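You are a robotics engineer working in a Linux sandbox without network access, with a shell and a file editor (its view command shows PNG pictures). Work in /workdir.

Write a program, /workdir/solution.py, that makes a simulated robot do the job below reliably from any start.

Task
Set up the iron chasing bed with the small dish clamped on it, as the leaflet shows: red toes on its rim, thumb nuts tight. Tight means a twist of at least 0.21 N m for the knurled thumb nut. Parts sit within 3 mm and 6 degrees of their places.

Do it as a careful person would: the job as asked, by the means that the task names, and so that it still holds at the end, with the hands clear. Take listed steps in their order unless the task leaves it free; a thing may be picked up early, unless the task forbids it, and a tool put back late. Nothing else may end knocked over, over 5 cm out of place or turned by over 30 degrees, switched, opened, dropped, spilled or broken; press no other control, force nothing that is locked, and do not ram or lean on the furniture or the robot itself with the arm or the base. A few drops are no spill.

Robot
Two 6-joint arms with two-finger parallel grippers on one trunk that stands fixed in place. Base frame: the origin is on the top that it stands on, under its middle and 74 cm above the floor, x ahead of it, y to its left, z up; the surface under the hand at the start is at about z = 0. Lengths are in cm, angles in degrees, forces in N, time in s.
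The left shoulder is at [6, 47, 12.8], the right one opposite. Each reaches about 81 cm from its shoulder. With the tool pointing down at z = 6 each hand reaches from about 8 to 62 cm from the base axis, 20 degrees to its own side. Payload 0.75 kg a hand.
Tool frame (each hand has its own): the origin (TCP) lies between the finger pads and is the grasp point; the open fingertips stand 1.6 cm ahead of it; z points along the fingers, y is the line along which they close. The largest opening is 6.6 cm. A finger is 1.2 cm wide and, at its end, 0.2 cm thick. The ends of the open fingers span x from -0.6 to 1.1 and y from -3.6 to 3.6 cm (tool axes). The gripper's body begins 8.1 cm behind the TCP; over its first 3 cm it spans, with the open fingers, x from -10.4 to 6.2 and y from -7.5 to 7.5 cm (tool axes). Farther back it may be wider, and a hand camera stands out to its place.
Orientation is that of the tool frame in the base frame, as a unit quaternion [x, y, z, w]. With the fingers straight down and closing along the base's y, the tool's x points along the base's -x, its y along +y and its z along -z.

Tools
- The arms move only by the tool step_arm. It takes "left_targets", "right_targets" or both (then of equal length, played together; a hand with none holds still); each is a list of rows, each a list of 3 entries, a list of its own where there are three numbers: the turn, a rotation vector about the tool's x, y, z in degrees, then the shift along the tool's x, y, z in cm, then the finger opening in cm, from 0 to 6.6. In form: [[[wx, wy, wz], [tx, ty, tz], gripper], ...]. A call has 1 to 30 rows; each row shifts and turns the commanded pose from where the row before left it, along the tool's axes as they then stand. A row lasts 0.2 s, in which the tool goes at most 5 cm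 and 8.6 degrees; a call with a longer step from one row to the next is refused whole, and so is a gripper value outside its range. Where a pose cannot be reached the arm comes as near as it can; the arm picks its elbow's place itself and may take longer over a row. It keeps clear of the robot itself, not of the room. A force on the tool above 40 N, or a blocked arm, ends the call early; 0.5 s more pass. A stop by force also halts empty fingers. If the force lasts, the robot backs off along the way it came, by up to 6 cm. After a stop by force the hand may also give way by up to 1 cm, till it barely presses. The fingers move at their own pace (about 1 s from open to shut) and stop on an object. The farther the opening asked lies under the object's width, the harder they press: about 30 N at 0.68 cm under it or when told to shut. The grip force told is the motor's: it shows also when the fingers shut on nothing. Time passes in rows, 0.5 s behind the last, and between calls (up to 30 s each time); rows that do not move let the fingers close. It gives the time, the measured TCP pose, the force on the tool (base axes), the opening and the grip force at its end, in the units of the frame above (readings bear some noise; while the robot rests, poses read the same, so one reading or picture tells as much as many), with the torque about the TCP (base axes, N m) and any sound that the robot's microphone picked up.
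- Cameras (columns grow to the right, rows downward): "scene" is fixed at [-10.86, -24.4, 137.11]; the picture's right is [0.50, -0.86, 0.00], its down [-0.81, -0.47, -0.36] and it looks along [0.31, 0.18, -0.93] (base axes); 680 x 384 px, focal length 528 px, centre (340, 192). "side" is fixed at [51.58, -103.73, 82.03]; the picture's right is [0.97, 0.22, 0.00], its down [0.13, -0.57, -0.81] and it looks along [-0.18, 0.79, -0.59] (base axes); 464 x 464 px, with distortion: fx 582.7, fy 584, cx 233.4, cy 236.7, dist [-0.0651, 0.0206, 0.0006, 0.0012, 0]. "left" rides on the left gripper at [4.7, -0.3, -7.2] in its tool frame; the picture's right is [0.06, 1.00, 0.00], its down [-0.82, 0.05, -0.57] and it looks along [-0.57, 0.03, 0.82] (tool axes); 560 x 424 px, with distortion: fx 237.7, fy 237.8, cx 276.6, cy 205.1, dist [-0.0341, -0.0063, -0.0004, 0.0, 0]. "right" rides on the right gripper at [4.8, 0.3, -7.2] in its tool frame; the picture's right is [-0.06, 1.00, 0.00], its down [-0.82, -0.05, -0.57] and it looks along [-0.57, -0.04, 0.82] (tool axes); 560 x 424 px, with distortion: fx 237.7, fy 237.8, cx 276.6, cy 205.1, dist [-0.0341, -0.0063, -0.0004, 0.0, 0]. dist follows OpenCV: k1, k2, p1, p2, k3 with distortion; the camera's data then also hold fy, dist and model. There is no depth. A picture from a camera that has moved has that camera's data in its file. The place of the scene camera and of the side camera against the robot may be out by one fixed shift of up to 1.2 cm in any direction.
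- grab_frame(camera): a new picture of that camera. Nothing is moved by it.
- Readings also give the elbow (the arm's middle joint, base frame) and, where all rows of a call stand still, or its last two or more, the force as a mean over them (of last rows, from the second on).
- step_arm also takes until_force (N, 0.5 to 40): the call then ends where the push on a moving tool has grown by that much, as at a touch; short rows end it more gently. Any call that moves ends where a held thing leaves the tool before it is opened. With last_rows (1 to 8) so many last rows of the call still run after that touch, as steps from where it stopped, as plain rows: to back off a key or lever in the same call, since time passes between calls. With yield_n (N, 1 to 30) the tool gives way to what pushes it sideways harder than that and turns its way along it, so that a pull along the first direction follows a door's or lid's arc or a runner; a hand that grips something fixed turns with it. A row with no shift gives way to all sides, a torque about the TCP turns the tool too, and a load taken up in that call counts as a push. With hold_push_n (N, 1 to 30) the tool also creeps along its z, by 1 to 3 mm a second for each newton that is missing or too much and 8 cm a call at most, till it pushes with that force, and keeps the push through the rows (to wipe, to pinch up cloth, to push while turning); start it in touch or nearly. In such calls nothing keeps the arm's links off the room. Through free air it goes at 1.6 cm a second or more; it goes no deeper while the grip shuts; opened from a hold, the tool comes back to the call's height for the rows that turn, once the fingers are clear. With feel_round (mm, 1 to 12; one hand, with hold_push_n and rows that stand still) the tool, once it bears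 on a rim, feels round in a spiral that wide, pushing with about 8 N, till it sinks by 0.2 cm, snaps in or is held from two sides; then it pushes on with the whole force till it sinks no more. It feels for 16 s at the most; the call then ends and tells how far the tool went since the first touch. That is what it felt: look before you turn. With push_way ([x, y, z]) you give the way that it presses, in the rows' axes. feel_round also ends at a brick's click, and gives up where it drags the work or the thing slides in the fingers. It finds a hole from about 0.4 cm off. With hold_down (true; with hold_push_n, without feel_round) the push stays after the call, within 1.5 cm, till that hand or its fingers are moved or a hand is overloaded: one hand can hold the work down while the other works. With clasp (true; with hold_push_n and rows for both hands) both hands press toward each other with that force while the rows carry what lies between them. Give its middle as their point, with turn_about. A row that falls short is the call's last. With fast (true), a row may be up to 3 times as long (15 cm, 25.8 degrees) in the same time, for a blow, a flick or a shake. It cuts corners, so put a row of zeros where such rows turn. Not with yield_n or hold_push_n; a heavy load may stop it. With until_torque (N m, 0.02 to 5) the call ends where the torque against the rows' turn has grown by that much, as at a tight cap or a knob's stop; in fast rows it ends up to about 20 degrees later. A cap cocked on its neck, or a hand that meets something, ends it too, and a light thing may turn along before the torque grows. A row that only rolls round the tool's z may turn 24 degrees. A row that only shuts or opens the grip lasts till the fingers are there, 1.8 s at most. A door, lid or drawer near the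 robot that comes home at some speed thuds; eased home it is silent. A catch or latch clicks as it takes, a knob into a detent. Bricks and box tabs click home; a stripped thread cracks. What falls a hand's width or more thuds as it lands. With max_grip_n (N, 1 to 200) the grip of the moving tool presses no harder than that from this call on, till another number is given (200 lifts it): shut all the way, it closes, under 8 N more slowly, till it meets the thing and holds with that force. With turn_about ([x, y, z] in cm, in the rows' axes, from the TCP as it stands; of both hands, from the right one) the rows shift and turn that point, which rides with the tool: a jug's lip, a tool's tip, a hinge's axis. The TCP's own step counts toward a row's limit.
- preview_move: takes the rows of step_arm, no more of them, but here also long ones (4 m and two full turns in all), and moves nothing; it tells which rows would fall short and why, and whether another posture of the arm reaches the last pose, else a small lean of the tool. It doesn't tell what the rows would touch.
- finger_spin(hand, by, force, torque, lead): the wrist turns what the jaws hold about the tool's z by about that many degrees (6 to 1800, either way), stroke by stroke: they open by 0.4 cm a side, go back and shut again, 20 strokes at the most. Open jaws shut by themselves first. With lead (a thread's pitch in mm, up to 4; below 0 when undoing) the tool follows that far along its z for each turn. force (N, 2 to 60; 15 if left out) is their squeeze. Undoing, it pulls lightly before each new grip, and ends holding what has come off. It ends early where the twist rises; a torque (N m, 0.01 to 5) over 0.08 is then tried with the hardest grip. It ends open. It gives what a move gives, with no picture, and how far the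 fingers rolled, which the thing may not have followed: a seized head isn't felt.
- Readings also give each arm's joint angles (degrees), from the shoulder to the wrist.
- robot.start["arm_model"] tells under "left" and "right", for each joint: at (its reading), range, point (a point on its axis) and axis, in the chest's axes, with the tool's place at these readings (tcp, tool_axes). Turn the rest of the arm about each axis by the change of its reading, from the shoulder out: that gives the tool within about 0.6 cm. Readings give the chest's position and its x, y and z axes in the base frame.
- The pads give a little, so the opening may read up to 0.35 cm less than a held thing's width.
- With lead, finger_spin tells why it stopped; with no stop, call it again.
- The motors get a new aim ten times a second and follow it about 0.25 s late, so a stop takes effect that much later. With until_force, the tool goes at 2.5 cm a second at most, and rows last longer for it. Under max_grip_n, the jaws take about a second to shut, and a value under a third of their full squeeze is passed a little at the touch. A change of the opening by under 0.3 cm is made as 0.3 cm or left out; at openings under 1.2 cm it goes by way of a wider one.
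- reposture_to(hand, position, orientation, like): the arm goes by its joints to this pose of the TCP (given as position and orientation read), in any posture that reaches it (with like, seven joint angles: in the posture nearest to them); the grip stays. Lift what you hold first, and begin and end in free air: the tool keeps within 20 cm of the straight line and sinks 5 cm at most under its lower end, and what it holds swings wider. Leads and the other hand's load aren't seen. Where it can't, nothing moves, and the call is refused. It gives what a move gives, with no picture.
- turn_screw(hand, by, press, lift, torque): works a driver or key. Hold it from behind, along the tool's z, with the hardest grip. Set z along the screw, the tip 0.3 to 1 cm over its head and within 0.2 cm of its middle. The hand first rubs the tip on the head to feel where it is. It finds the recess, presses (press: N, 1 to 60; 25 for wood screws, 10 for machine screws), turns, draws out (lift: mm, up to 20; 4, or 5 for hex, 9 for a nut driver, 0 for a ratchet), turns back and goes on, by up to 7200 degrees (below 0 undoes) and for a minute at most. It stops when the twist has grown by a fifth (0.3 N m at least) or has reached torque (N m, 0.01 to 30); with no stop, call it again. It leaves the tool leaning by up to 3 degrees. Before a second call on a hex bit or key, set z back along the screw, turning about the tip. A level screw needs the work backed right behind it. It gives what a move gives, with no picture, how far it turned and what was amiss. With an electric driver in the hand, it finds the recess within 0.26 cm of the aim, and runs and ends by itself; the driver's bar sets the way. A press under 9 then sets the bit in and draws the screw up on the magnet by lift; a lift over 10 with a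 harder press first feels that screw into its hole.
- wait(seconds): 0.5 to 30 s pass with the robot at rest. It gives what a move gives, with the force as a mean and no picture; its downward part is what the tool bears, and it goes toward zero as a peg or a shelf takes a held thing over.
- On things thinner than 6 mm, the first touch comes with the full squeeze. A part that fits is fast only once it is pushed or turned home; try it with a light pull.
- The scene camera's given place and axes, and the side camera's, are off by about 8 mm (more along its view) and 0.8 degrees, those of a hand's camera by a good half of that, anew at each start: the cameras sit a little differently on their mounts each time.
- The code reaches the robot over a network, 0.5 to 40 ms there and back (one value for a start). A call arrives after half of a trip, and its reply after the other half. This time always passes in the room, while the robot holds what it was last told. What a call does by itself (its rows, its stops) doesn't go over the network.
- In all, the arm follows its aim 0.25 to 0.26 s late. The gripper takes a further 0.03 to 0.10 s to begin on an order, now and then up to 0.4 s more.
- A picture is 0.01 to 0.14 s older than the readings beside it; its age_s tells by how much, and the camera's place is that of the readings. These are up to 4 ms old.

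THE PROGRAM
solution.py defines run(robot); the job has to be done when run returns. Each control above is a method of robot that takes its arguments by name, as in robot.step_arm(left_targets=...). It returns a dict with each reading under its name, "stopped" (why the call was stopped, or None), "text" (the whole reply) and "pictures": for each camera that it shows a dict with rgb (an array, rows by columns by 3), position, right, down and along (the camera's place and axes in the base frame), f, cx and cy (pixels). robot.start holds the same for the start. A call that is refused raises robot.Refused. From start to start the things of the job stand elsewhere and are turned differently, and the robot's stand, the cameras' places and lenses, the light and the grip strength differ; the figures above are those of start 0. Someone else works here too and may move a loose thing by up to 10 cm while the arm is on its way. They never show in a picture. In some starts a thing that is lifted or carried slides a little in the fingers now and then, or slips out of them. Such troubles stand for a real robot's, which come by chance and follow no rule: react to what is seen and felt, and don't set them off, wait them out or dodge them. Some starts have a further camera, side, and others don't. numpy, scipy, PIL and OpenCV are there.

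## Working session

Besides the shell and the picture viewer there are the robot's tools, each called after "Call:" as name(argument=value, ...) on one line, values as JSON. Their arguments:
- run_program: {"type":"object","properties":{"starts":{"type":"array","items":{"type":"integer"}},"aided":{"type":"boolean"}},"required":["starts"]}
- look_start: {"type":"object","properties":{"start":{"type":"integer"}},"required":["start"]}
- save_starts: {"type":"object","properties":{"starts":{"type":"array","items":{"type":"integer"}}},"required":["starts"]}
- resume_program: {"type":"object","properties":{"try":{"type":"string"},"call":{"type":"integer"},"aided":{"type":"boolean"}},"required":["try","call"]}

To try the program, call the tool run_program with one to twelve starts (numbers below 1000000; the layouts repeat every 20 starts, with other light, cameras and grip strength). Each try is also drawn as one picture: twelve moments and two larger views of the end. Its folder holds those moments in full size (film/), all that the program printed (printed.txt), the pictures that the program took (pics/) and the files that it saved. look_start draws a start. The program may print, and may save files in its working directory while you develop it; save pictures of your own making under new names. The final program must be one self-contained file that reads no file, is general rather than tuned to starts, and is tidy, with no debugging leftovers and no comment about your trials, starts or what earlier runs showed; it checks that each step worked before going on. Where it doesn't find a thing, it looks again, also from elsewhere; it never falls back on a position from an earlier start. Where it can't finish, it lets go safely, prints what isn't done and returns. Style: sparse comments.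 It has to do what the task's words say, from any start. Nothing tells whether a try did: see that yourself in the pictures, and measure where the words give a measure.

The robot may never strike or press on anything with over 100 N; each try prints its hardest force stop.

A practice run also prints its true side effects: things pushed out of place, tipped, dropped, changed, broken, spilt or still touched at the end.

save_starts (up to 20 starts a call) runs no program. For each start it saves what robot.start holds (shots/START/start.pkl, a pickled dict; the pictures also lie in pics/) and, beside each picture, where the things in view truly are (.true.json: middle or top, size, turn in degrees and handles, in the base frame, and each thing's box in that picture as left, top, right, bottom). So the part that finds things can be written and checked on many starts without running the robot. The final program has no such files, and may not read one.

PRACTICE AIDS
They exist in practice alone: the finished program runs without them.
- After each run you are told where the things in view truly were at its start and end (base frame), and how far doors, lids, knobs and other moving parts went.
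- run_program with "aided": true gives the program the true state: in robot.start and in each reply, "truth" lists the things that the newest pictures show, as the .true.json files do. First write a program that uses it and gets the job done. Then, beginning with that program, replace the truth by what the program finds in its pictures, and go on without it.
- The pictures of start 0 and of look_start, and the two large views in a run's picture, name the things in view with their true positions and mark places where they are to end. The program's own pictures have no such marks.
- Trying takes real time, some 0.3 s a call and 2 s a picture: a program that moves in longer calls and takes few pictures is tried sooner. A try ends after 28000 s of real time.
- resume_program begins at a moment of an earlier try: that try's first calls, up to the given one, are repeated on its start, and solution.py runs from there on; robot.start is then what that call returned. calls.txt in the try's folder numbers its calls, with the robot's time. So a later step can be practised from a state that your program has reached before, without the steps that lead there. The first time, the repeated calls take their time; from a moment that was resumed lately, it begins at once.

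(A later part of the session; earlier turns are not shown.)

```bash
cd /workdir; cat dev/src/a_geo.py dev/src/b_shapes.py dev/src/c_view.py
```

```text
"""Sets up the chasing bed: stake, ring, pillars, dish, clamp fingers and thumb nuts.

Lengths are in cm, angles in degrees, poses are 4 x 4 matrices. Both arms are first
calibrated on the bed; every part is then found by fitting its edges to hand camera pictures.
"""
import copy
import re
from itertools import islice

import cv2
import numpy as np
from scipy.optimize import least_squares
from scipy.spatial.transform import Rotation

X, Y, Z = np.eye(3)
BOARD_TOP, BED_TOP, TALLEST = 1.0, 2.8, 4.7
STUD_RADIUS, GUIDE_RADIUS, STUD_HEIGHT, GUIDE_HEIGHT = 8.4, 10.9, 5.72, 4.85
WIDE = 6.6
# Readings of a tight nut's twist, in N m; about 0.05 of them is the wrist's own friction.
FIRM, ENOUGH = 0.33, 0.27


class Trouble(Exception):
    """A step did not work out."""


# ---------------------------------------------------------------- poses

def frame(turn=(0, 0, 0), at=(0, 0, 0)):
    turn, at = np.array(turn, float), np.asarray(at, float)
    pose = np.zeros(np.broadcast_shapes(turn.shape, at.shape)[:-1] + (4, 4))
    matrix = Rotation.from_rotvec(turn.reshape(-1, 3), degrees=True).as_matrix()
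    pose[..., :3, :3] = matrix.reshape(turn.shape[:-1] + (3, 3))
    pose[..., :3, 3] = at
    pose[..., 3, 3] = 1
    return pose


def about(axis, angle):
    return frame(np.multiply.outer(angle, axis))


def shift(at):
    return frame(at=at)


def nudge(x):
    return frame(x[..., 3:6], x[..., :3])


def inv(pose):
    return np.linalg.inv(pose)


def apply(pose, points):
    return points @ np.swapaxes(pose[..., :3, :3], -1, -2) + pose[..., None, :3, 3]


def turn_of(pose):
    turn = Rotation.from_matrix(pose[..., :3, :3].reshape(-1, 3, 3)).as_rotvec(degrees=True)
    return turn.reshape(pose.shape[:-2] + (3,))


def spot(pose):
    return pose[..., :3, 3]


def length(v):
    return np.linalg.norm(v, axis=-1)


def apart(a, b):
    return length((a - b)[..., :2])


def unit(v):
    return v / (length(v)[..., None] + 1e-12)


def angle(u, v):
    return np.degrees(np.arccos(np.clip((unit(u) * unit(v)).sum(-1), -1, 1)))


def heading(v):
    return np.degrees(np.arctan2(v[..., 1], v[..., 0]))


def radial(azimuth):
    a = np.radians(azimuth)
    return np.stack([np.cos(a), np.sin(a), 0 * a], -1)


def grid(*axes):
    return np.stack(np.meshgrid(*axes, indexing="ij"), -1).reshape(-1, len(axes))


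def pairs(first, second):
    return (np.reshape(first, (-1, 1, 4, 4)) @ np.reshape(second, (1, -1, 4, 4))).reshape(-1, 4, 4)


DOWN, YAWS = about(Y, 180.0), about(Z, np.arange(0, 360, 15.0))


# ---------------------------------------------------------------- shapes
# An edge is a row of point, tangent, outward direction, expected colour step and length.

ANY, LIGHTER, WARMER, REDDER, BRASSIER = np.array([[0, 0, 0], [1 / 3] * 3, [1, 0, -1], [1, -1, 0], [-0.5, 1, -0.5]])


def edge_rows(points, tangent, outward, step, each):
    rows = np.empty((len(points), 13))
    rows[:, :3], rows[:, 3:6], rows[:, 6:9], rows[:, 9:12], rows[:, 12] = points, tangent, outward, step, each
    return rows


def circle(radius, centre, step=ANY):
    n = int(np.clip(22 * radius ** 0.7, 12, 120))
    out = radial(np.arange(n) * 360 / n)
    return edge_rows(centre + radius * out, np.cross(Z, out), out, step, 2 * np.pi * radius / n)


def line(start, end, outward, step=ANY, n=None):
    start, span = np.asarray(start, float), np.subtract(end, start)
    n = n or int(np.clip(3.5 * length(span) ** 0.7, 1, 60))
    return edge_rows(start + np.outer((np.arange(n) + 0.5) / n, span), unit(span), outward, step, length(span) / n)


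class Lathe:
    """A solid of revolution about z, given by its outline as (radius, height) from the bottom up."""

    def __init__(self, outline, rims, bore=0.0, step=ANY):
        self.r, self.z = np.array(outline, float).T
        self.bore, self.step = bore, step
        self.radius, self.bottom, self.top = self.r.max(), self.z[0], self.z[-1]
        self.rims = np.vstack([circle(r, z * Z, *step) for r, z, *step in rims])
        self.hull = np.vstack([r * radial(np.arange(0, 360, 30 if r < 3 else 15)) + z * Z for r, z in outline])

    def gap(self, p):
        r, z = np.hypot(p[..., 0], p[..., 1]), p[..., 2]
        side = np.maximum(r - np.interp(z, self.z, self.r), self.bore - r if self.bore else -9)
        return np.maximum(side, np.maximum(self.bottom - z, z - self.top))

    def edges(self, eye):
        rows = [self.rims]
        for r0, z0, r1, z1 in zip(self.r, self.z, self.r[1:], self.z[1:]):
            lean = (r0 + (r1 - r0) / max(z1 - z0, 1e-3) * (eye[2] - z0)) / (np.hypot(*eye[:2]) + 1e-9)
            if abs(lean) < 1 and z1 - z0 > 0.25:
                for out in radial(heading(eye) + np.degrees(np.arccos(lean)) * np.array([1, -1])):
                    rows.append(line(r0 * out + z0 * Z, r1 * out + z1 * Z, out, self.step))
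        return np.vstack(rows)


class Slab:
    """A convex polygon, counter-clockwise, between two heights."""

    def __init__(self, corners, bottom, top, marks=(), step=ANY):
        self.corners = np.c_[corners, np.zeros(len(corners))]
        self.bottom, self.top, self.radius = bottom, top, length(self.corners).max()
        ends = np.roll(self.corners, -1, 0)
        self.normals = unit(np.cross(ends - self.corners, Z))
        self.rims = np.vstack([line(a + z * Z, b + z * Z, n, step) for z in (bottom, top)
                               for a, b, n in zip(self.corners, ends, self.normals)] + list(marks))
        self.hull = np.vstack([c + z * Z for z in (bottom, top) for c in (self.corners, (self.corners + ends) / 2)])

    def gap(self, p):
        side = (p @ self.normals.T - (self.corners * self.normals).sum(1)).max(-1)
        return np.maximum(side, np.maximum(self.bottom - p[..., 2], p[..., 2] - self.top))

    def edges(self, eye):
        return self.rims


class Bed:
    """The disc with its pins; the origin is the middle of its face and x runs through a stud."""
    disc = Lathe([(12.2, -1.8), (12.08, 0)], [(12.08, 0, WARMER)])
    boss = Lathe([(0.5, 0), (0.5, 1.2)], [(0.42, 1.2)])
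    stud = Lathe([(0.29, 0), (0.29, STUD_HEIGHT - 0.1)], [(0.22, STUD_HEIGHT)])
    guide = Lathe([(0.28, 0), (0.28, GUIDE_HEIGHT - 0.1)], [(0.2, GUIDE_HEIGHT)])

    def __init__(self, with_pins=True):
        self.pins = [(self.boss, np.zeros(3))] * with_pins
        for out in radial(np.arange(3 * with_pins) * 120):
            self.pins += [(self.stud, STUD_RADIUS * out), (self.guide, GUIDE_RADIUS * out)]

    def gap(self, p):
        return self.disc.gap(p)

    def edges(self, eye):
        rim = self.disc.rims.copy()
        facing = ((eye - rim[:, :3]) * rim[:, 6:9]).sum(1) / eye[2]
        rim[facing > 0, 9:12] = -LIGHTER
        rows = [rim[(facing < 0) | (facing > 0.25)]]
        for pin, foot in self.pins:
            e = pin.edges(eye - foot)
            e = e[(e[:, 2] > 0.8) & (e[:, 6:9] @ unit((eye - foot) * [1, 1, 0]) < 0.2)]
            e[:, :3] += foot
            rows.append(e)
        return np.vstack(rows)


class Jaws:
    """The fingers' outline in the tool frame: the tip's two corners and a point up each side."""
    corners = np.array([[0.822, 0.032, 1.793], [-0.176, 0.0, 1.712], [1.788, 2.333, -3.199], [-2.537, 0.669, -4.73]])

    def __init__(self, opening):
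        self.sides = [(self.corners + Y * opening / 2) * [1, s, 1] for s in (1, -1)]

    def gap(self, p):
        return np.ones(p.shape[:-1])

    def edges(self, eye):
        rows = []
        for (a, b, c, d), s in zip(self.sides, (1, -1)):
            rows += [line(a + 0.03 * (c - a), a + 0.9 * (c - a), Z, LIGHTER, 22),
                     line(b + 0.03 * (d - b), b + 0.9 * (d - b), -s * Y, LIGHTER, 22),
                     line(a + 0.2 * (b - a), a + 0.8 * (b - a), Z - s * Y, LIGHTER, 8)]
        return np.vstack(rows)


# ---------------------------------------------------------------- pictures

MARCH = np.r_[0.06, 0.15, 0.3, np.arange(0.5, 14, 0.4)]


def sample(image, uv):
    uv = uv.astype(np.float32)
    return cv2.remap(image, uv[..., 0], uv[..., 1], cv2.INTER_LINEAR, borderMode=cv2.BORDER_REPLICATE)


def camera_of(picture):
    pose = shift(picture["position"])
    axes = np.array([picture["right"], picture["down"], picture["along"]]).T
    pose[:3, :3] = Rotation.from_matrix(axes).as_matrix()
    return pose


class View:
    """A hand camera picture together with the arm's joint readings."""

    def __init__(self, arm, picture, opening):
        self.arm, self.opening = arm, opening
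        self.q = arm.joints(camera_of(picture) @ inv(arm.told_mount))[0]
        self.f = np.array([picture["f"], picture.get("fy", picture["f"])])
        self.c = np.array([picture["cx"], picture["cy"]])
        self.dist = np.array(picture.get("dist", np.zeros(5)), float)
        self.image = cv2.GaussianBlur(np.float32(picture["rgb"]), (0, 0), 0.6)
        self.size = np.array(self.image.shape[1::-1])
        self.update()

    def update(self):
        self.pose = self.arm.tool(self.q) @ self.arm.mount
        self.free = np.zeros(self.size[::-1], np.uint8)
        self.free[4:-4, 4:-4] = 1
        w, h = self.size
        for side, rim in zip(Jaws(self.opening).sides, (2 * w, -w)):
            a, b, c, d = self.project(apply(inv(self.arm.mount), side))
            outline = np.int32([a, b, d, (d[0], h), (rim, h), (rim, c[1] - 12), c - (0, 2)])
            cv2.fillPoly(self.free, [outline], 0)
            cv2.polylines(self.free, [outline], True, 0, 5)

    def project(self, p):
        a = p[..., :2] / np.maximum(p[..., 2:], 0.05)
        k1, k2, p1, p2, k3 = self.dist
        r2 = np.minimum((a * a).sum(-1, keepdims=True), 3)
        scale = 1 + r2 * (k1 + r2 * (k2 + r2 * k3)) + 2 * (a @ [p2, p1])[..., None]
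        return (a * scale + r2 * [p2, p1]) * self.f + self.c

    def pixel(self, points):
        return self.project(apply(inv(self.pose), points))

    def rays(self, uv):
        k = np.array([[self.f[0], 0, self.c[0]], [0, self.f[1], self.c[1]], [0, 0, 1]])
        a = cv2.undistortPoints(np.reshape(uv, (-1, 1, 2)).astype(float), k, self.dist).reshape(-1, 2)
        return unit(np.c_[a, np.ones(len(a))] @ self.pose[:3, :3].T)

    def colour(self, points):
        return np.log(sample(self.image, self.pixel(points)) + 10) - self.arm.grey

    def shows(self, uv):
        at = np.clip(np.round(uv), 0, self.size - 1).astype(int)
        return self.free[at[..., 1], at[..., 0]] > 0

    def cover(self, points, cameras=None):
        """How well the points are seen, from 0 to 1, by this camera or by one like it at other poses."""
        cameras = self.pose if cameras is None else cameras
        local, rays = apply(inv(cameras), points), spot(cameras)[..., None, :] - points
        seen = self.shows(self.project(local)) & (local[..., 2] > 4) & (angle(rays, Z) < 55)
        return seen * np.minimum(27 / length(rays), 1) ** 2

    def outline(self, shape, pose, others=()):
        """The shape's edges that nothing hides, with their pixels, normals and lengths in the picture."""
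        eye = spot(inv(pose))
        e = shape.edges(eye)
        way = unit(eye - e[:, :3])[:, None]
        seen = shape.gap(e[:, None, :3] + way * MARCH[:12, None]).min(1) > -0.015
        for other, place in others:
            ray = apply(inv(place) @ pose, e[:, None, :3] + way * MARCH[:, None])
            seen &= other.gap(ray).min(1) > 0.05
        e = e[seen]
        uv, ahead, beside = self.project(apply(pose, e[:, :3] + 0.01 * np.stack([0 * e[:, :3], e[:, 3:6], e[:, 6:9]])))
        normal = unit(ahead - uv)[:, ::-1] * [-1, 1]
        normal *= np.where((normal * (beside - uv)).sum(1) < 0, -1, 1)[:, None]
        return e, uv, normal, length(ahead - uv) * 100 * e[:, 12]

    def scan(self, uv, normal, step, reach):
        """The offset along each normal of the clearest edge within reach, and how clear it is."""
        k = np.arange(-reach - 1, reach + 1.01, 0.5)
        lanes = uv[:, None] + normal[:, None] * k[:, None]
        profile = sum(sample(self.image, lanes + j * normal[:, None, ::-1] * [-1, 1]) for j in (-1, 0, 1)) / 3
        slope, level = profile[:, 2:] - profile[:, :-2], profile[:, 1:-1] + 25
        signed = step.any(1)[:, None]
        contrast = np.where(signed, (slope / level * step[:, None]).sum(2), length(slope / level) / 1.6)
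        rise = np.where(signed & (abs(step.sum(1, keepdims=True)) < 0.1), contrast, length(slope))
        low, mid, high = rise[:, :-2], rise[:, 1:-1], rise[:, 2:]
        offset = k[2:-2] + 0.25 * (low - high) / np.minimum(low - 2 * mid + high, -1e-6)
        contrast = np.maximum(contrast[:, 1:-1], 0) * (mid >= low) * (mid >= high)
        best = np.argmax(np.sqrt(contrast) * np.exp(-0.5 * (k[2:-2] / (reach * 0.7 + 0.4)) ** 2), 1)
        offset, contrast = (a[np.arange(len(uv)), best] for a in (offset, contrast))
        return np.where(contrast > 0, offset, 0), contrast ** 2 / (contrast ** 2 + 0.05 ** 2)

    def sweep(self, shape, lie, middles):
        """The amount of edge found, and looked for, with the shape moved to each of these places."""
        middle = middles[len(middles) // 2]
        e, uv, normal, span = self.outline(shape, inv(self.pose) @ shift(middle) @ lie)
        if not len(e):
            return np.zeros((2, len(middles)))
        uv = uv + (self.pixel(middles) - self.pixel(middle[None]))[:, None]
        normal = normal * max(0.15 * self.f[0] / length(spot(self.pose) - middle), 1.3)
        change = np.log((sample(self.image, uv + normal) + 25) / (sample(self.image, uv - normal) + 25))
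        contrast = np.where(e[:, 9:12].any(1), np.maximum((change * e[:, 9:12]).sum(-1), 0), length(change) / 1.6)
        weight = self.shows(uv) * np.minimum(span, 4) / 4
        return np.array([(weight * contrast ** 2 / (contrast ** 2 + 0.15 ** 2)).sum(1), weight.sum(1)])

    def match(self, shape, pose, reach, others=()):
        e, uv, normal, span = self.outline(shape, pose, others)
        keep = self.shows(uv) | isinstance(shape, Jaws)
        e, uv, normal, span = e[keep], uv[keep], normal[keep], span[keep]
        offset, clear = self.scan(uv, normal, e[:, 9:12], reach) if len(e) else (span, span)
        return e[:, :3], uv + normal * offset[:, None], normal, clear, np.minimum(span, 4) / 4


def fit(shape, views, poses_of, x, sigma, reaches, others=None, mean=None):
    """Adjusts x until the shape's edges, at poses_of(x) in the views' camera frames, meet the pictures'.

    Gives x and the share of the edges that were found.
    """
    x = np.array(x, float)
    mean = x.copy() if mean is None else mean
    prior = np.diag(1 / np.square(sigma))
    for reach in reaches:
        poses = poses_of(x + 1e-3 * np.eye(len(x) + 1, len(x), -1))
        errors, clear, weight = [], [], []
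        for i, view in enumerate(views):
            near = [(s, inv(view.pose) @ place) for s, place in others or ()]
            points, uv, normal, c, w = view.match(shape, poses[0, i], reach, near)
            errors.append(((view.project(apply(poses[:, i], points)) - uv) * normal).sum(-1))
            clear.append(c)
            weight.append(w)
        errors, clear, weight = np.hstack(errors), np.hstack(clear), np.hstack(weight)
        slope, change = (errors[1:] - errors[0]).T / 1e-3, np.zeros(len(x))
        for _ in range(5):
            miss = errors[0] + slope @ change
            w = clear * weight / (1 + (miss / (0.25 * reach + 0.1)) ** 2)
            information = slope.T @ (slope * w[:, None]) + prior
            change = -np.linalg.solve(information, slope.T @ (w * errors[0]) + prior @ (x - mean))
        x += change
    found = (weight * clear * np.exp(-(miss / 0.9) ** 2)).sum()
    return x, found / (weight.sum() + 3)
```

```bash
cd /workdir; cat dev/src/e_calib.py dev/src/f_parts.py
```

```text
# ---------------------------------------------------------------- calibration

def find_bed(view, near, within):
    """The middle of the large dark grey disc as it appears from this view, and its contrast."""
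    steps = np.arange(-within - 15, within + 15.1, 0.5)
    points = (near * [1, 1, 0] + grid(steps, steps, [BED_TOP])).reshape(len(steps), len(steps), 3)
    uv = view.pixel(points)
    seen, colour = np.float32(view.shows(uv)), np.log(sample(view.image, uv) + 10)
    tone = np.float32(np.clip(colour @ WARMER, -0.2, 0.6) + 0.3 * colour @ LIGHTER)
    r = length(grid(*[np.arange(-15, 15.1, 0.5)] * 2)).reshape(61, 61)
    means, shares = [], []
    for band in ((r > 8) & (r < 11.7), (r > 12.7) & (r < 14.7)):
        kernel = np.float32(band / band.sum())
        shares.append(cv2.filter2D(seen, -1, kernel))
        means.append(cv2.filter2D(seen * tone, -1, kernel) / (shares[-1] + 1e-3))
    score = ((means[1] - means[0]) * np.minimum(np.minimum(*shares) / 0.5, 1) ** 2)[30:-30, 30:-30]
    return points[30:-30, 30:-30].reshape(-1, 3)[score.argmax()], score.max()


def fit_mount(arm, views):
    """Finds how the camera sits on the hand from the fingers' outline, with the background averaged away."""
    def poses_of(x):
        return inv(arm.told_mount @ nudge(x))[:, None]

    blend = copy.copy(views[0])
    blend.image = np.exp(np.mean([np.log(view.image + 10) for view in views], 0)) - 10
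    steps = np.linspace(-0.8, 0.8, 5)
    tries = [fit(Jaws(WIDE), [blend], poses_of, [*start, 0, 0, 0], [0.6] * 3 + [0.4] * 3, (12, 8, 5, 3, 2, 2), mean=np.zeros(6))
             for start in grid(steps, steps, 2 * steps)]
    x, share = max(tries, key=lambda t: t[1])
    arm.mount = arm.told_mount @ nudge(x)
    return share


def calibrate(arm, views, bed, bed_known):
    """Fits the arm's errors, and the bed's pose unless it is known, to pictures of the bed."""
    q, n = np.array([v.q for v in views]), len(arm.SPREAD)
    sigma = np.r_[arm.SPREAD, [1e-4] * 3 if bed_known else [5, 5, 20]]

    def bed_at(x):
        return shift(x[..., n:] * [1, 1, 0]) @ bed @ about(Z, x[..., -1])

    def poses_of(x):
        return inv(arm.tool(q, x[:, None, :n]) @ arm.mount) @ bed_at(x)[:, None]

    def miss(x):
        error = views[0].project(spot(poses_of(x[None])[0])) - middles
        return np.r_[error.ravel() / 5, x / sigma]

    def evidence(turn):
        matches = [v.match(Bed(), pose @ about(Z, turn), 2) for v, pose in zip(views, poses_of(x[None])[0])]
        return sum((clear * weight).sum() for *_, clear, weight in matches)

    middles = np.array([v.pixel(find_bed(v, spot(bed), 11)[0][None])[0] for v in views])
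    x, zero = least_squares(miss, np.zeros(n + 3), loss="soft_l1", x_scale=sigma).x, np.zeros(n + 3)
    x = fit(Bed(False), views, poses_of, x, sigma, (16, 12, 8, 5, 3, 2), mean=zero)[0]
    if not bed_known:
        x[-1] = zero[-1] = x[-1] + max(range(-60, 60), key=evidence)
    tries = []
    for t in (0, -1.2, 1.2, -2.4, 2.4, -4, 4) if bed_known else (0,):
        turned = x.copy()
        turned[0] += t
        turned[6:8] += (spot(bed) - arm.shoulder - about(Z, t)[:3, :3] @ (spot(bed) - arm.shoulder))[:2]
        tries.append(fit(Bed(), views, poses_of, turned, sigma, (4, 3, 2, 2), mean=zero))
    x, share = max(tries, key=lambda t: t[1])
    arm.errors = x[:n]
    for view in views:
        view.update()
    face = apply(bed_at(x), 6 * radial(np.arange(0, 360, 10)))
    arm.grey = np.median([np.log(sample(v.image, v.pixel(face)[None])[0] + 10) for v in views], (0, 1))
    return bed_at(x), share


def square_up(left, right, bed):
    """Turns the calibrated world about the left shoulder, so that the right one lies where it was told."""
    span = right.shoulder - left.shoulder
    turn = heading(span) - heading(span + right.errors[6:9])
    right.errors[6:9] = about(Z, turn)[:3, :3] @ (span + right.errors[6:9]) - span
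    for arm in (left, right):
        arm.errors[0] += turn
        arm.errors[9:11] = about(Z, turn)[:2, :2] @ arm.errors[9:11]
    pivot = shift(left.shoulder + left.errors[6:9])
    return pivot @ about(Z, turn) @ inv(pivot) @ bed


# ---------------------------------------------------------------- parts

def tilted(*tilts):
    """Orientations of a round part whose axis leans by these angles, in all directions."""
    return np.vstack([about(Z, np.linspace(0, 360, 1 + int(15 * np.sin(np.radians(t))), endpoint=False)) @ about(Y, t)
                      for t in np.array(tilts, float)])


class Kind:
    """A kind of part. Its origin is its middle and z points up once it is assembled.

    It meets what it goes over at entry, and is let go at drop, above its seat. Cues are the colours and
    radii by which its mark stands out, lies the ways it may rest, deck the height of what lies on it.
    """

    def __init__(self, name, shape, holds, cues, lies, entry, drop=0.0, deck=None, flips=False, mark=(0, 0, 0)):
        self.name, self.shape, self.cues, self.lies = name, shape, cues, lies
        self.entry, self.drop, self.deck, self.mark = entry, drop, deck, np.array(mark, float)
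        self.round, self.flips = isinstance(shape, Lathe), flips
        # The share of its edges that a fit has to find, and the turns that leave it looking the same.
        self.sure = 0.28 if shape.radius > 4 else 0.37
        self.spins = YAWS if self.round else YAWS[:1]
        self.turns = pairs(self.spins, about(X, [0.0, 180.0][:1 + flips]))
        # A grasp is the tool's pose on the part; holds give the frame between the pads, width and depths.
        pitches = np.r_[0, 180, [s * p for p in (3, 6, 10, 15, *np.arange(22.5, 136, 7.5), 150, 165) for s in (1, -1)]]
        self.grasps, self.widths, self.costs = map(np.array, zip(*[
            (hold @ DOWN @ about(Y, pitch) @ shift([-ahead, 0, -depth]), width, cost + 0.5 * i)
            for hold, width, ahead, depths, cost in holds for i, depth in enumerate(depths) for pitch in pitches]))

    def loose(self, seat):
        """Where the part comes to rest when it is let go: a nut stays at the start of its thread."""
        return shift(self.drop * Z) @ seat if self is NUT else seat


def both_ways(hold, *rest):
    return [(hold @ about(Z, turn), *rest) for turn in (0, 180)]


STUD_HOLE = 0.55
STAKE = Kind("stake", Lathe([(2.2, -0.8), (2.2, 0.4), (2.05, 0.8)], [(2.05, 0.8), (2.2, -0.8)]),
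             holds=[(shift(-0.1 * Z), 4.4, 0.25, (0.8, 1.15, 1.45), 0)],
             cues=[(-WARMER / 0.1, 1.5, 3.0), (LIGHTER / 0.1, 1.5, 2.9)],
             lies=tilted(0, 14, 27, 45), entry=1.2, deck=0.8)
RING = Kind("ring", Lathe([(4.46, -0.8), (4.46, 0.8)], [(r, z) for r in (4.46, 2.27) for z in (-0.8, 0.8)], bore=2.27),
            holds=both_ways(shift([0, 3.37, 0.45]), 2.2, 0.3, (1.2,), 0),
            cues=[(REDDER / 0.02, 3.6, 5.4), (LIGHTER / 0.05, 3.7, 4.9)],
            lies=tilted(0, 9, 20), entry=1.6, drop=0.9, deck=0.8, flips=True)
PILLAR = Kind("pillar", Lathe([(1.0, -1.8), (1.0, 1.8)], [(r, z, step) for r, step in ((0.98, ANY), (0.32, LIGHTER))
                                                         for z in (-1.8, 1.8)], step=LIGHTER),
              holds=[(shift(0.8 * Z), 2.0, 0.25, (0.5, 0.9, 1.25), 0), (shift(0 * Z), 2.0, 0.25, (0.9, 1.25), 1)],
              cues=[(-LIGHTER / 0.15 - WARMER / 0.15, 0.5, 2.6)],
              lies=tilted(0, 20, 70, 90), entry=STUD_HEIGHT, flips=True)
DISH = Kind("dish", Lathe([(6.4, -1.0), (7.33, 0.65), (7.33, 1.0)], [(7.35, 1.0), (6.83, 1.0), (6.44, -1.0)], bore=6.6),
            holds=both_ways(shift([0, 6.8, 0.3]) @ about(X, -12), 0.6, 0.3, (0.8, 1.1), 0),
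            cues=[(-WARMER / 0.1, 4.5, 6.6)],
            lies=tilted(0, 6, 13), entry=2.0, deck=-0.85)
FINGER = Kind("clamp finger", Slab(
    [(-2.85, -0.99), (1.68, -0.99), (2.85, -0.5), (2.85, 0.5), (1.68, 0.99), (-2.85, 0.99)], -0.45, 0.45,
    [circle(0.37, np.array([x, 0, z]), LIGHTER) for x in (STUD_HOLE, STUD_HOLE - 2.5) for z in (-0.45, 0.45)]
    + [line((1.68, -1, z), (1.68, 1, z), X, WARMER) for z in (-0.45, 0.45)]),
    holds=both_ways(shift(-0.6 * X), 2.0, 0.3, (1.3, 1.5), 0) + both_ways(about(Z, 90), 5.7, 0.3, (1.3, 1.5), 4),
    cues=[(REDDER / 0.15, 0.3, 1.6)], mark=(2.25, 0, 0),
    lies=pairs(about(Z, np.arange(0, 360, 12.0)), frame([[0, 0, 0], [0, 15, 0], [0, -15, 0], [30, 0, 0], [-30, 0, 0], [90, 0, 0]])),
    entry=STUD_HEIGHT - 3.6, deck=0.45, flips=True)
NUT = Kind("thumb nut", Lathe([(0.77, -0.85), (0.77, -0.39), (1.39, -0.16), (1.39, 0.75), (1.31, 0.85)],
                              [(1.31, 0.85), (1.39, -0.16), (0.77, -0.85), (0.77, -0.39), (0.33, 0.85, LIGHTER),
                               (0.33, -0.85, LIGHTER)]),
           holds=[(shift(0.33 * Z), 2.78, 0.05, (1.05, 1.3, 1.5), 0)],
           cues=[(BRASSIER / 0.03, 0.85, 2.1), (LIGHTER / 0.15, 0.85, 2.0)],
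           lies=tilted(0, 18, 45, 70, 90, 135, 160, 180), entry=STUD_HEIGHT - 4.5, drop=0.65)
KINDS = {DISH: 1, FINGER: 3, RING: 1, STAKE: 1, PILLAR: 3, NUT: 3}
BOARD = Slab([(-15, -38), (15, -38), (15, 38), (-15, 38)], 0, BOARD_TOP)


class Part:
    def __init__(self, kind, pose):
        self.kind, self.shape, self.placed = kind, kind.shape, False
        self.put(pose)

    def put(self, pose):
        """Takes over a measured pose: the right way up if both ways are alike, and level if nearly so."""
        if self.kind.flips and pose[2, 2] < 0:
            pose = pose @ about(X, 180.0)
        tilt = angle(pose[:3, 2], Z)
        level = abs(np.radians(tilt - 180 * (tilt > 90))) * max(self.shape.radius, 1.4) < 0.13
        if level or self.kind.round:
            pose = shift(spot(pose)) @ about(Z, heading(pose[:3, 2 * self.kind.round])) @ about(Y, 180.0 * (tilt > 90) if level else tilt)
        self.pose = pose

    def covers(self, points, margin=0.0):
        """Whether each point lies within the part as seen from above."""
        if self.kind.round:
            return apart(points, spot(self.pose)) < self.shape.radius + margin
        return self.shape.gap(apply(inv(self.pose), points * [1, 1, 0] + self.pose[2, 3] * Z)) < margin


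def seats(bed):
    """The steps of the leaflet in order: each kind of part and its pose on the bed."""
    studs = bed @ about(Z, [0, 120, 240]) @ shift(STUD_RADIUS * X)
    return ([(STAKE, bed @ shift(0.8 * Z)), (RING, bed @ shift(0.8 * Z))] + [(PILLAR, s @ shift(1.8 * Z)) for s in studs]
            + [(DISH, bed @ shift(2.6 * Z))] + [(FINGER, s @ about(Z, 180) @ shift([-STUD_HOLE, 0, 4.05])) for s in studs]
            + [(NUT, s @ shift(5.35 * Z)) for s in studs])
```

```bash
cd /workdir; cat dev/src/g_room.py dev/src/h_find.py dev/src/i_plan.py
```

```text
# ---------------------------------------------------------------- free space

def hand_spheres():
    """The hand as spheres (x, y, z, radius), and the way each moves as the fingers open."""
    rows = []
    for z, back, front, thick, r in ((1.58, -0.15, 0.85, 0.2, 0.05), (1.0, -0.4, 0.95, 0.45, 0.1), (0.2, -0.6, 1.1, 0.75, 0.2),
                                     (-1.0, -0.9, 1.1, 1.1, 0.4), (-2.5, -1.3, 1.2, 1.6, 0.7), (-4.5, -1.8, 1.2, 2.4, 1.1),
                                     (-6.5, -2.0, 1.5, 2.8, 1.5)):
        rows += [(x, s * y, z, r, s / 2) for x in (back, (back + front) / 2, front) for y in (r, thick) for s in (1, -1)]
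    rows += [(x, y, -9.5, 2.0, 0) for x in (-2.4, 0, 2.4) for y in (-6.2, -3, 0, 3, 6.2)]
    rows += [(5.2, y, -7.9, 1.7, 0) for y in (-0.8, 0.8)] + [(0, 0, z, 4.0, 0) for z in (-14, -19)]
    rows += [(x, y, z, 2.0, 0) for x, z in ((-6.5, -10.5), (-9.2, -10.0), (-9.8, -13)) for y in (-1.2, 1.2)]
    rows = np.array(rows)
    return rows[:, :3], rows[:, 3], np.outer(rows[:, 4], Y)


class Leaflet:
    """The room taken by the leaflet, which leans back from its foot along y."""
    radius, half_width = 99, 30

    def gap(self, p):
        return np.maximum(np.maximum(0.45 * p[..., 2] - 0.89 * p[..., 0], abs(p[..., 1]) - self.half_width), p[..., 2] - 27)


class Room:
    """What stands on the table, and how far a hand keeps from it. The floor is raised while parts are missing."""
    points, radii, spread = hand_spheres()
    post = Lathe([(6, 0), (6, 12), (4.5, 14), (4.5, 90)], [(6, 0)])
    foot = Lathe([(11, 0), (11, 2.5), (9.5, 2.6), (9.5, 17)], [(11, 0)])

    def __init__(self, arms):
        self.fixed = [(self.post, np.eye(4))] + [(self.foot, shift(a.shoulder * [1, 1, 0])) for a in arms]
        self.bed = self.board = self.leaflet = None
        self.parts, self.floor, self.sheet = [], TALLEST, Leaflet()

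    def solids(self, without=None):
        solids = self.fixed + [(p.shape, p.pose) for p in self.parts if p is not without]
        if self.bed is not None:
            solids += [(Bed.disc, self.bed)] + [(pin, self.bed @ shift(foot)) for pin, foot in Bed().pins]
        return solids + [(s, pose) for s, pose in ((BOARD, self.board), (self.sheet, self.leaflet)) if pose is not None]

    def ground(self, points):
        """The height of what a part would come to lie on."""
        height = BED_TOP * (apart(points, spot(self.bed)) < 12.1)
        if self.board is not None:
            height = np.maximum(height, BOARD_TOP * (abs(apply(inv(self.board), points)[..., :2]) < (15, 38)).all(-1))
        for part in self.parts:
            if part.placed and part.kind.deck is not None:
                height = np.maximum(height, part.covers(points) * (part.pose[2, 3] + part.kind.deck))
        return height

    def seats_near(self, kind, point, within):
        return [seat for each, seat in seats(self.bed) if each is kind and apart(spot(seat), point) < within]

    def vacant(self, points):
        """Whether a part that is not yet known could lie at each point."""
        beyond, low = apply(inv(self.leaflet), points), points * [1, 1, 0] + Z
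        vacant = (beyond[..., 0] < -0.5) | (abs(beyond[..., 1]) > 21.5 + beyond[..., 0])
        vacant &= (abs(points[..., 0] - 33) < 31) & (abs(points[..., 1]) < 54)
        for shape, pose in self.fixed:
            vacant &= shape.gap(apply(inv(pose), low)) > 0.7
        for part in self.parts:
            if not (part.placed and part.kind.deck is not None):
                vacant &= ~part.covers(points, 0.75)
        return vacant

    def admits(self, shape, pose, without=None):
        """Whether a part could be there without cutting into another."""
        return all(length(spot(pose) - spot(part.pose)) > 1.2 * (part.shape is shape)
                   and shape.gap(apply(inv(pose) @ part.pose, part.shape.rims[:, :3])).min() > -0.35
                   for part in self.parts if part is not without)

    def gap(self, points, radii, without=None):
        gap = (points[..., 2] - radii).min(-1) - self.floor
        flat = points.reshape(-1, 3)
        for shape, pose in self.solids(without):
            near = length(flat[:, :2] - pose[:2, 3]) < shape.radius + 7
            if near.any():
                each = np.full(len(flat), 9.0)
                each[near] = shape.gap(apply(inv(pose), flat[near]))
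                gap = np.minimum(gap, (each.reshape(points.shape[:-1]) - radii).min(-1))
        return gap

    def clearance(self, arm, q, tools, opening, without=None, carried=None):
        points = apply(tools, self.points + np.multiply.outer(opening, self.spread))
        gap = self.gap(points, self.radii, without)
        if carried is not None:
            gap = np.minimum(gap, self.gap(apply(tools @ carried, without.shape.hull), 0.4, without))
        wrist = spot(tools) - arm.hand * tools[:, :3, 2]
        elbow = arm.shoulder + arm.upper * (about(Z, q[:, 0]) @ about(Y, q[:, 1]))[:, :3, 2]
        along = unit(elbow - wrist)[:, None]
        housing = points[:, -6:] - wrist[:, None]
        off_forearm = length(housing - np.maximum((housing * along).sum(-1, keepdims=True), 0) * along).min(1) - 4.8
        gap = np.minimum(gap, self.gap(wrist[:, None] + along * np.array([[6], [13], [20]]), 3.5, without))
        out = radial(q[:, 0])
        rear = arm.shoulder - out * (arm.upper * np.sin(np.radians(11.2 - q[:, 1])) + 3.5)[:, None]
        walls = np.minimum(np.minimum(59.5 - abs(rear[:, 1]) - 5 * abs(out[:, 0]), rear[:, 0] + 14),
                           59 - (abs(points[..., 1]) + self.radii).max(1))
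        off_barred = length((q[:, None] - arm.barred) * [0.3, 1, 1, 0.4, 0.6, 0.3]).min(1, initial=99) / 2.5 - 2.5
        return np.min([gap, off_forearm, walls, off_barred], 0)

    def cost(self, arm, tools, opening, without=None, comfort=0.3, backs=(0,)):
        """How awkward each tool pose is, also when drawn back; infinite where it cannot be taken."""
        q, ok = arm.solve(tools)
        tilt = angle(tools[:, :3, 2], -Z)
        ok &= tilt < 58
        strains = [tilt / 22, (26 - q[:, 2]) / 10, (35 - q[:, 4]) / 10, (q[:, 4] - 102) / 6, abs(q[:, 3]) / 70, abs(q[:, 5]) / 150]
        cost = np.where(ok, (np.maximum(strains, 0) ** 2).sum(0), np.inf)
        opening = np.broadcast_to(opening, cost.shape)
        for back in backs:
            for rows in np.array_split(np.flatnonzero(cost < np.inf), len(cost) // 2000 + 1):
                drawn = tools[rows] @ shift(-back * Z)
                q, ok = arm.solve(drawn) if len(rows) else (None, rows > 0)
                gap = self.clearance(arm, q, drawn, opening[rows], without) if len(rows) else rows
                cost[rows] += np.where(ok & (gap > -0.15), 4 * np.maximum(1 - gap / comfort, 0) ** 2, np.inf)
        return cost

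    def way(self, arm, goal):
        """Joint readings that take the hand to the goal, over the top of what lies between."""
        start, options = arm.tool(), []
        part, carried = arm.load or (None, None)
        end = arm.solve(goal)[0]

        def over(pose, height):
            offset = (spot(pose) - arm.shoulder) * [1, 1, 0]
            rise = max(height - pose[2, 3], 0)
            for outward in (0, 0.3, 0.7):
                top = shift(Z * rise + unit(offset) * np.sign(40 - length(offset)) * outward * rise) @ pose
                path, ok = arm.line(pose, top)
                if ok.all() and self.clearance(arm, path[-1:], top[None], arm.grip, part)[0] > 0:
                    return path
            return arm.solve(pose)[0][None]

        near = length(spot(start) - spot(goal)) < 6
        lifts = [(over(start, height), over(goal, height)[::-1]) for height in (0, 9, 13.5, 17, 22)[not near:]]
        bulges = np.random.default_rng(0).normal(size=(60, 6)) * [12, 15, 20, 25, 15, 25]
        for bulge in bulges * np.minimum(np.arange(60) / 20, 1)[:, None]:
            for up, down in lifts:
                share = np.linspace(0, 1, int((abs(down[0] - up[-1]) + 2 * abs(bulge)).max() / 2.5) + 3)[1:, None]
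                middle = np.clip(up[-1] + share * (down[0] - up[-1]) + np.sin(np.pi * share) * bulge, *arm.LIMITS)
                path = np.vstack([arm.q, up, middle, down, end])
                tools = arm.tool(path)
                gap = self.clearance(arm, path, tools, arm.grip, part, carried)
                from_ends = length(spot(tools)[:, None] - spot(tools[[0, -1]]))
                needed = np.minimum(1.6, (np.minimum(gap[[0, -1]], 0.5) - 0.15 + 0.15 * from_ends).min(1))
                options.append(((needed - gap).max(), len(options), path))
                if options[-1][0] <= 0.01 * len(options):
                    return path
        short, _, path = min(options)
        if short > 1.3:
            raise Trouble(f"no free way for the {arm.side} arm")
        return path

    def viewpoints(self, arm, target, distances):
        """Tool poses whose camera has the target just above the fingertips, with their costs."""
        turns = grid(np.arange(-150, 151, 30), np.arange(-36, 37, 12), np.arange(-24, 25, 12))
        tools = about(Z, heading(target - arm.shoulder)) @ about(Y, turns[:, 1]) @ about(X, turns[:, 2]) @ about(Z, turns[:, 0]) @ DOWN
        tools = pairs(shift(target) @ tools, shift(-spot(arm.mount) - np.outer(distances, unit(np.array([-0.34, 0, 0.94])))))
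        cost = self.cost(arm, tools, WIDE, comfort=2.5)
        return tools[cost < 12], cost[cost < 12]



# ---------------------------------------------------------------- finding things

class Chart:
    """The table from above, blended from views, in log colours against the bed's grey."""
    CELL = 0.2

    def __init__(self, views, room, lift):
        self.points = grid(np.arange(-4, 72, self.CELL), np.arange(-58, 58, self.CELL), [0.0]).reshape(380, 580, 3)
        self.points[..., 2] = cv2.GaussianBlur(room.ground(self.points), (0, 0), 6) + lift
        colour, weight = np.zeros(self.points.shape), np.full(self.points.shape[:2], 1e-6)
        for view in views:
            w = cv2.resize(view.cover(self.points[1::4, 1::4].reshape(-1, 3)).reshape(95, 145), (580, 380)) ** 3
            colour += w[..., None] * view.colour(self.points)
            weight += w
        self.colour, self.seen = np.float32(colour / weight[..., None]), weight > 0.003

    def at(self, image, points):
        cell = np.clip(np.round((points - self.points[0, 0])[..., :2] / self.CELL), 0, (379, 579)).astype(int)
        return image[cell[..., 0], cell[..., 1]]

    def border(self, edges, guess, spans):
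        """The pose near the guess at which wood lies outside the edges and something paler inside."""
        wood = np.where(self.seen, self.colour @ REDDER, np.nan)
        for margin, share in ((0.9, 1.0), (0.4, 0.15)):
            steps = grid(*[np.linspace(-s * share, s * share, n) for s, n in zip(spans, (25, 31, 13))])
            poses = guess @ frame(np.outer(steps[:, 2], Z), steps * [1, 1, 0])
            outside, inside = (self.at(wood, apply(poses, edges[:, :3] + s * edges[:, 6:9])) for s in (margin, -margin))
            score = np.nan_to_num(np.clip(outside - inside, -0.1, 0.2)).mean(1)
            guess = poses[score.argmax()]
        return guess, score.max()

    def blobs(self, cue, inner, outer):
        """How far the colour at the inner radius stands out, on nearly all sides, from that at the outer one."""
        n = int(max(inner, outer) / self.CELL) + 4
        cells = grid(*[np.arange(-n, n + 1) * self.CELL] * 2).reshape(2 * n + 1, 2 * n + 1, 2)
        steps = []
        for side in range(8):
            first, second = ((abs(length(cells) - r) < 0.45) & (np.round(heading(cells) / 45) % 8 == side) for r in (inner, outer))
            step = cv2.filter2D(self.colour, -1, np.float32(first / first.sum() - second / second.sum()))
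            steps.append(step @ cue if cue.any() else length(step) / 0.1)
        return np.sort(steps, 0)[1:4].mean(0) * cv2.erode(np.uint8(self.seen), np.ones((9, 9)))

    def peaks(self, kind, allowed):
        """The likeliest places of a kind of part, best first."""
        score = np.max([self.blobs(*cue) for cue in kind.cues], 0) * allowed
        while score.max() > 1:
            peak = self.points.reshape(-1, 3)[score.argmax()]
            yield peak
            score[apart(self.points, peak) < max(0.7 * kind.shape.radius, 1.6)] = 0


def refit(shape, views, pose, reaches, sigma, others=None):
    cameras = inv(np.array([view.pose for view in views]))
    x, share = fit(shape, views, lambda x: cameras @ (pose @ nudge(x))[:, None], np.zeros(6), np.repeat(sigma, 3), reaches, others)
    return pose @ nudge(x), share


def best_views(views, point, count):
    """Up to count views that show the point well, from different sides."""
    around = point + np.vstack([2 * radial(np.arange(0, 360, 60)), 2 * Z])
    worth = np.array([view.cover(around).min() * 30 / length(spot(view.pose) - point) for view in views])
    rays, chosen = np.array([spot(view.pose) - point for view in views]), []
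    while len(chosen) < count and worth.max() > 0.1:
        chosen.append(views[worth.argmax()])
        worth = worth * np.minimum(angle(rays, rays[worth.argmax()]) / 25, 1)
    return chosen


def lie_of(kind, views, room, point, others=None):
    """Tries every way in which the part could lie with its mark near the point; gives the best pose and its share."""
    offsets = grid(*[np.linspace(-1.5, 1.5, 11)] * 2, [0.0])
    tries = []
    for lie in kind.lies:
        middles = (point - lie[:3, :3] @ kind.mark) * [1, 1, 0] + offsets
        hull = middles[:, None] + apply(lie, kind.shape.hull)
        middles[:, 2] = (room.ground(hull) - hull[..., 2]).max(1)
        found, total = sum(view.sweep(kind.shape, lie, middles) for view in views)
        tries.append(((found / (total + 3)).max(), shift(middles[(found / (total + 3)).argmax()]) @ lie))
    starts = [pose for _, pose in sorted(tries, key=lambda t: -t[0])[:8]]
    for seat in room.seats_near(kind, point, 3.5):
        starts += [shift(height * Z) @ seat for height in np.arange(0, kind.entry + 0.3, 0.4)]
    scale = np.mean([30 / length(spot(view.pose) - point) for view in views])
    fits = [refit(kind.shape, views, pose, (3 * scale, 2 * scale, 2, 2), (0.4, 10), others) for pose in starts]
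    return max(fits, key=lambda f: f[1])


def in_hand(view, part, held):
    """The held part's pose in the tool frame, which may have slid or swung between the pads, and its share."""
    sigma = np.array([0.3, 0.06, 0.3, 8 if part.kind is DISH else 2, 10, 2])
    fits = []
    for slides, swings in (([0, -0.4, 0.4], [0, -14, 14]), ([0, -0.9, 0.9], [0, -22, 22, -40, 40])):
        starts = grid(slides, [0], slides, [0, -6, 6] if part.kind is DISH else [0], swings, [0])
        fits += [fit(part.shape, [view], lambda x: (inv(view.arm.mount) @ nudge(x) @ held)[:, None], start, sigma / 2,
                     (6, 4, 2, 2), mean=start * 0.8) for start in starts]
        x, share = max(fits, key=lambda f: f[1] - 0.015 * length(f[0] / sigma))
        if share > 0.32:
            break
    return nudge(x) @ held, share


# ---------------------------------------------------------------- planning

class Move:
    """One pick and place. pick and grasp are the tool's pose on the part as it lies and as it is to lie."""

    def __init__(self, cost, arm, part, pick, opening, index, goal, final):
        self.cost, self.arm, self.part, self.pick, self.opening = cost, arm, part, pick, float(opening)
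        self.grasp, self.width, self.goal, self.final = part.kind.grasps[index], part.kind.widths[index], goal, final
        self.origin, self.held = part.pose, self.width


def free_places(room, arms, part):
    """A few level spots, clear of everything and handy for the arms, with their costs."""
    r = max(part.shape.radius, 1.8)
    spots = grid(np.arange(9, 46, 1.5), np.arange(-30, 38, 1.5), [0.0])
    spots[:, 2] = room.ground(spots)
    level = np.ptp(room.ground(spots[:, None] + (r + 1.5) * radial(np.arange(0, 360, 30))), axis=1) == 0
    things = room.fixed + [(Bed.disc, room.bed)] + [(p.shape, p.pose) for p in room.parts if p is not part]
    gap = np.min([apart(spots, spot(pose)) - shape.radius for shape, pose in things]
                 + [room.sheet.gap(apply(inv(room.leaflet), spots))], 0) - r
    cost = (np.maximum(6 - gap, 0) / 2) ** 2 + apart(spots, spot(part.pose)) / 30
    for arm in arms:
        cost += (np.maximum(abs(apart(spots, arm.shoulder) - 42) - 11, 0) / 3.5) ** 2
    cost[(gap < 1.2) | ~level] = np.inf
    places = []
    while len(places) < 4 and cost.min() < np.inf:
        places.append((spots[cost.argmin()], cost.min()))
        cost[apart(spots, places[-1][0]) < 5] = np.inf
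    return places


def plan(room, arms, arm, part, seat):
    """The cheapest move by which this arm takes the part to its seat, or else a stage nearer to it."""
    kind = part.kind
    picks = pairs(part.pose @ kind.turns, kind.grasps)
    openings = [np.minimum(np.tile(kind.widths, len(kind.turns)) + margin, WIDE) for margin in (1.6, 0.7)]
    askew = ((picks[:, 2, 1] - np.tile(kind.grasps[:, 2, 1], len(kind.turns))) / 0.3) ** 2
    cost = np.array([room.cost(arm, picks, opening, part, backs=(0, 3.5)) + askew + 2 * i
                     for i, opening in enumerate(openings)]).reshape(-1, len(kind.grasps))
    best, pick_cost = cost.argmin(0), cost.min(0) + kind.costs
    pitch = angle(kind.grasps[:, :3, 2], -Z)

    def costs_at(hand, goals, rows, rise=0.0):
        tools = pairs(goals, kind.grasps[rows])
        total = room.cost(hand, tools, np.tile(np.minimum(kind.widths[rows] + 0.8, WIDE), len(goals)), part, backs=(0, 3))
        q, ok = hand.solve(shift(rise * Z) @ tools)
        total += np.where(ok, (np.maximum(30 - q[:, 2], 0) / 5) ** 2, np.inf)
        return total.reshape(len(goals), -1)

    def onward(hands, goals, usable):
        return np.min([costs_at(hand, goals, np.flatnonzero(usable)).min(1) for hand in hands], 0)

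    def towards(goals, usable, extra, rise=0.0):
        rows = np.flatnonzero(usable & (pick_cost < np.inf))
        if len(rows):
            total = costs_at(arm, goals, rows, rise) + pick_cost[rows] + np.reshape(extra, (-1, 1))
            i, j = np.unravel_index(total.argmin(), total.shape)
            k = best[rows[j]] * len(kind.grasps) + rows[j]
            moves.append(Move(total[i, j], arm, part, inv(part.pose) @ picks[k % len(picks)], np.ravel(openings)[k],
                              rows[j], goals[i], rise > 0))

    moves, goals, rise = [], shift(kind.drop * Z) @ seat @ kind.spins, kind.entry - kind.drop + 1.2
    steep = pitch < (11 if kind is NUT else 31)
    towards(goals, steep, 0, rise)
    if not moves or moves[0].cost > 6:
        last = min(arms, key=lambda hand: costs_at(hand, goals, np.flatnonzero(steep), rise).min())
        for place, extra in free_places(room, {arm, last}, part):
            upright = shift(place - Z * kind.shape.bottom) @ YAWS
            next_pick = onward([last], upright, pitch < 16)
            towards(upright, pitch < 53, 8 + extra + (next_pick.min() if kind.round else next_pick))
            if kind.round and part.pose[2, 2] < 0.6:
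                on_edge = pairs(shift(place + Z * kind.shape.radius) @ YAWS @ about(Y, 90), about(Z, [0, 180]))
                next_pick = onward(arms, on_edge, abs(pitch - 45) < 8).reshape(-1, 2).min(1).repeat(2)
                towards(on_edge, abs(pitch - 90) < 46, 19 + 2 * extra + next_pick)
            if part.pose[2, 2] < -0.5:
                inverted = shift(place + Z * kind.shape.top) @ YAWS @ about(Y, 180.0)
                towards(inverted, pitch > 120, 35 + 3 * extra + onward(arms, inverted, abs(pitch - 131) < 8).min())
    return min((move for move in moves if move.cost < np.inf), key=lambda move: move.cost, default=None)
```

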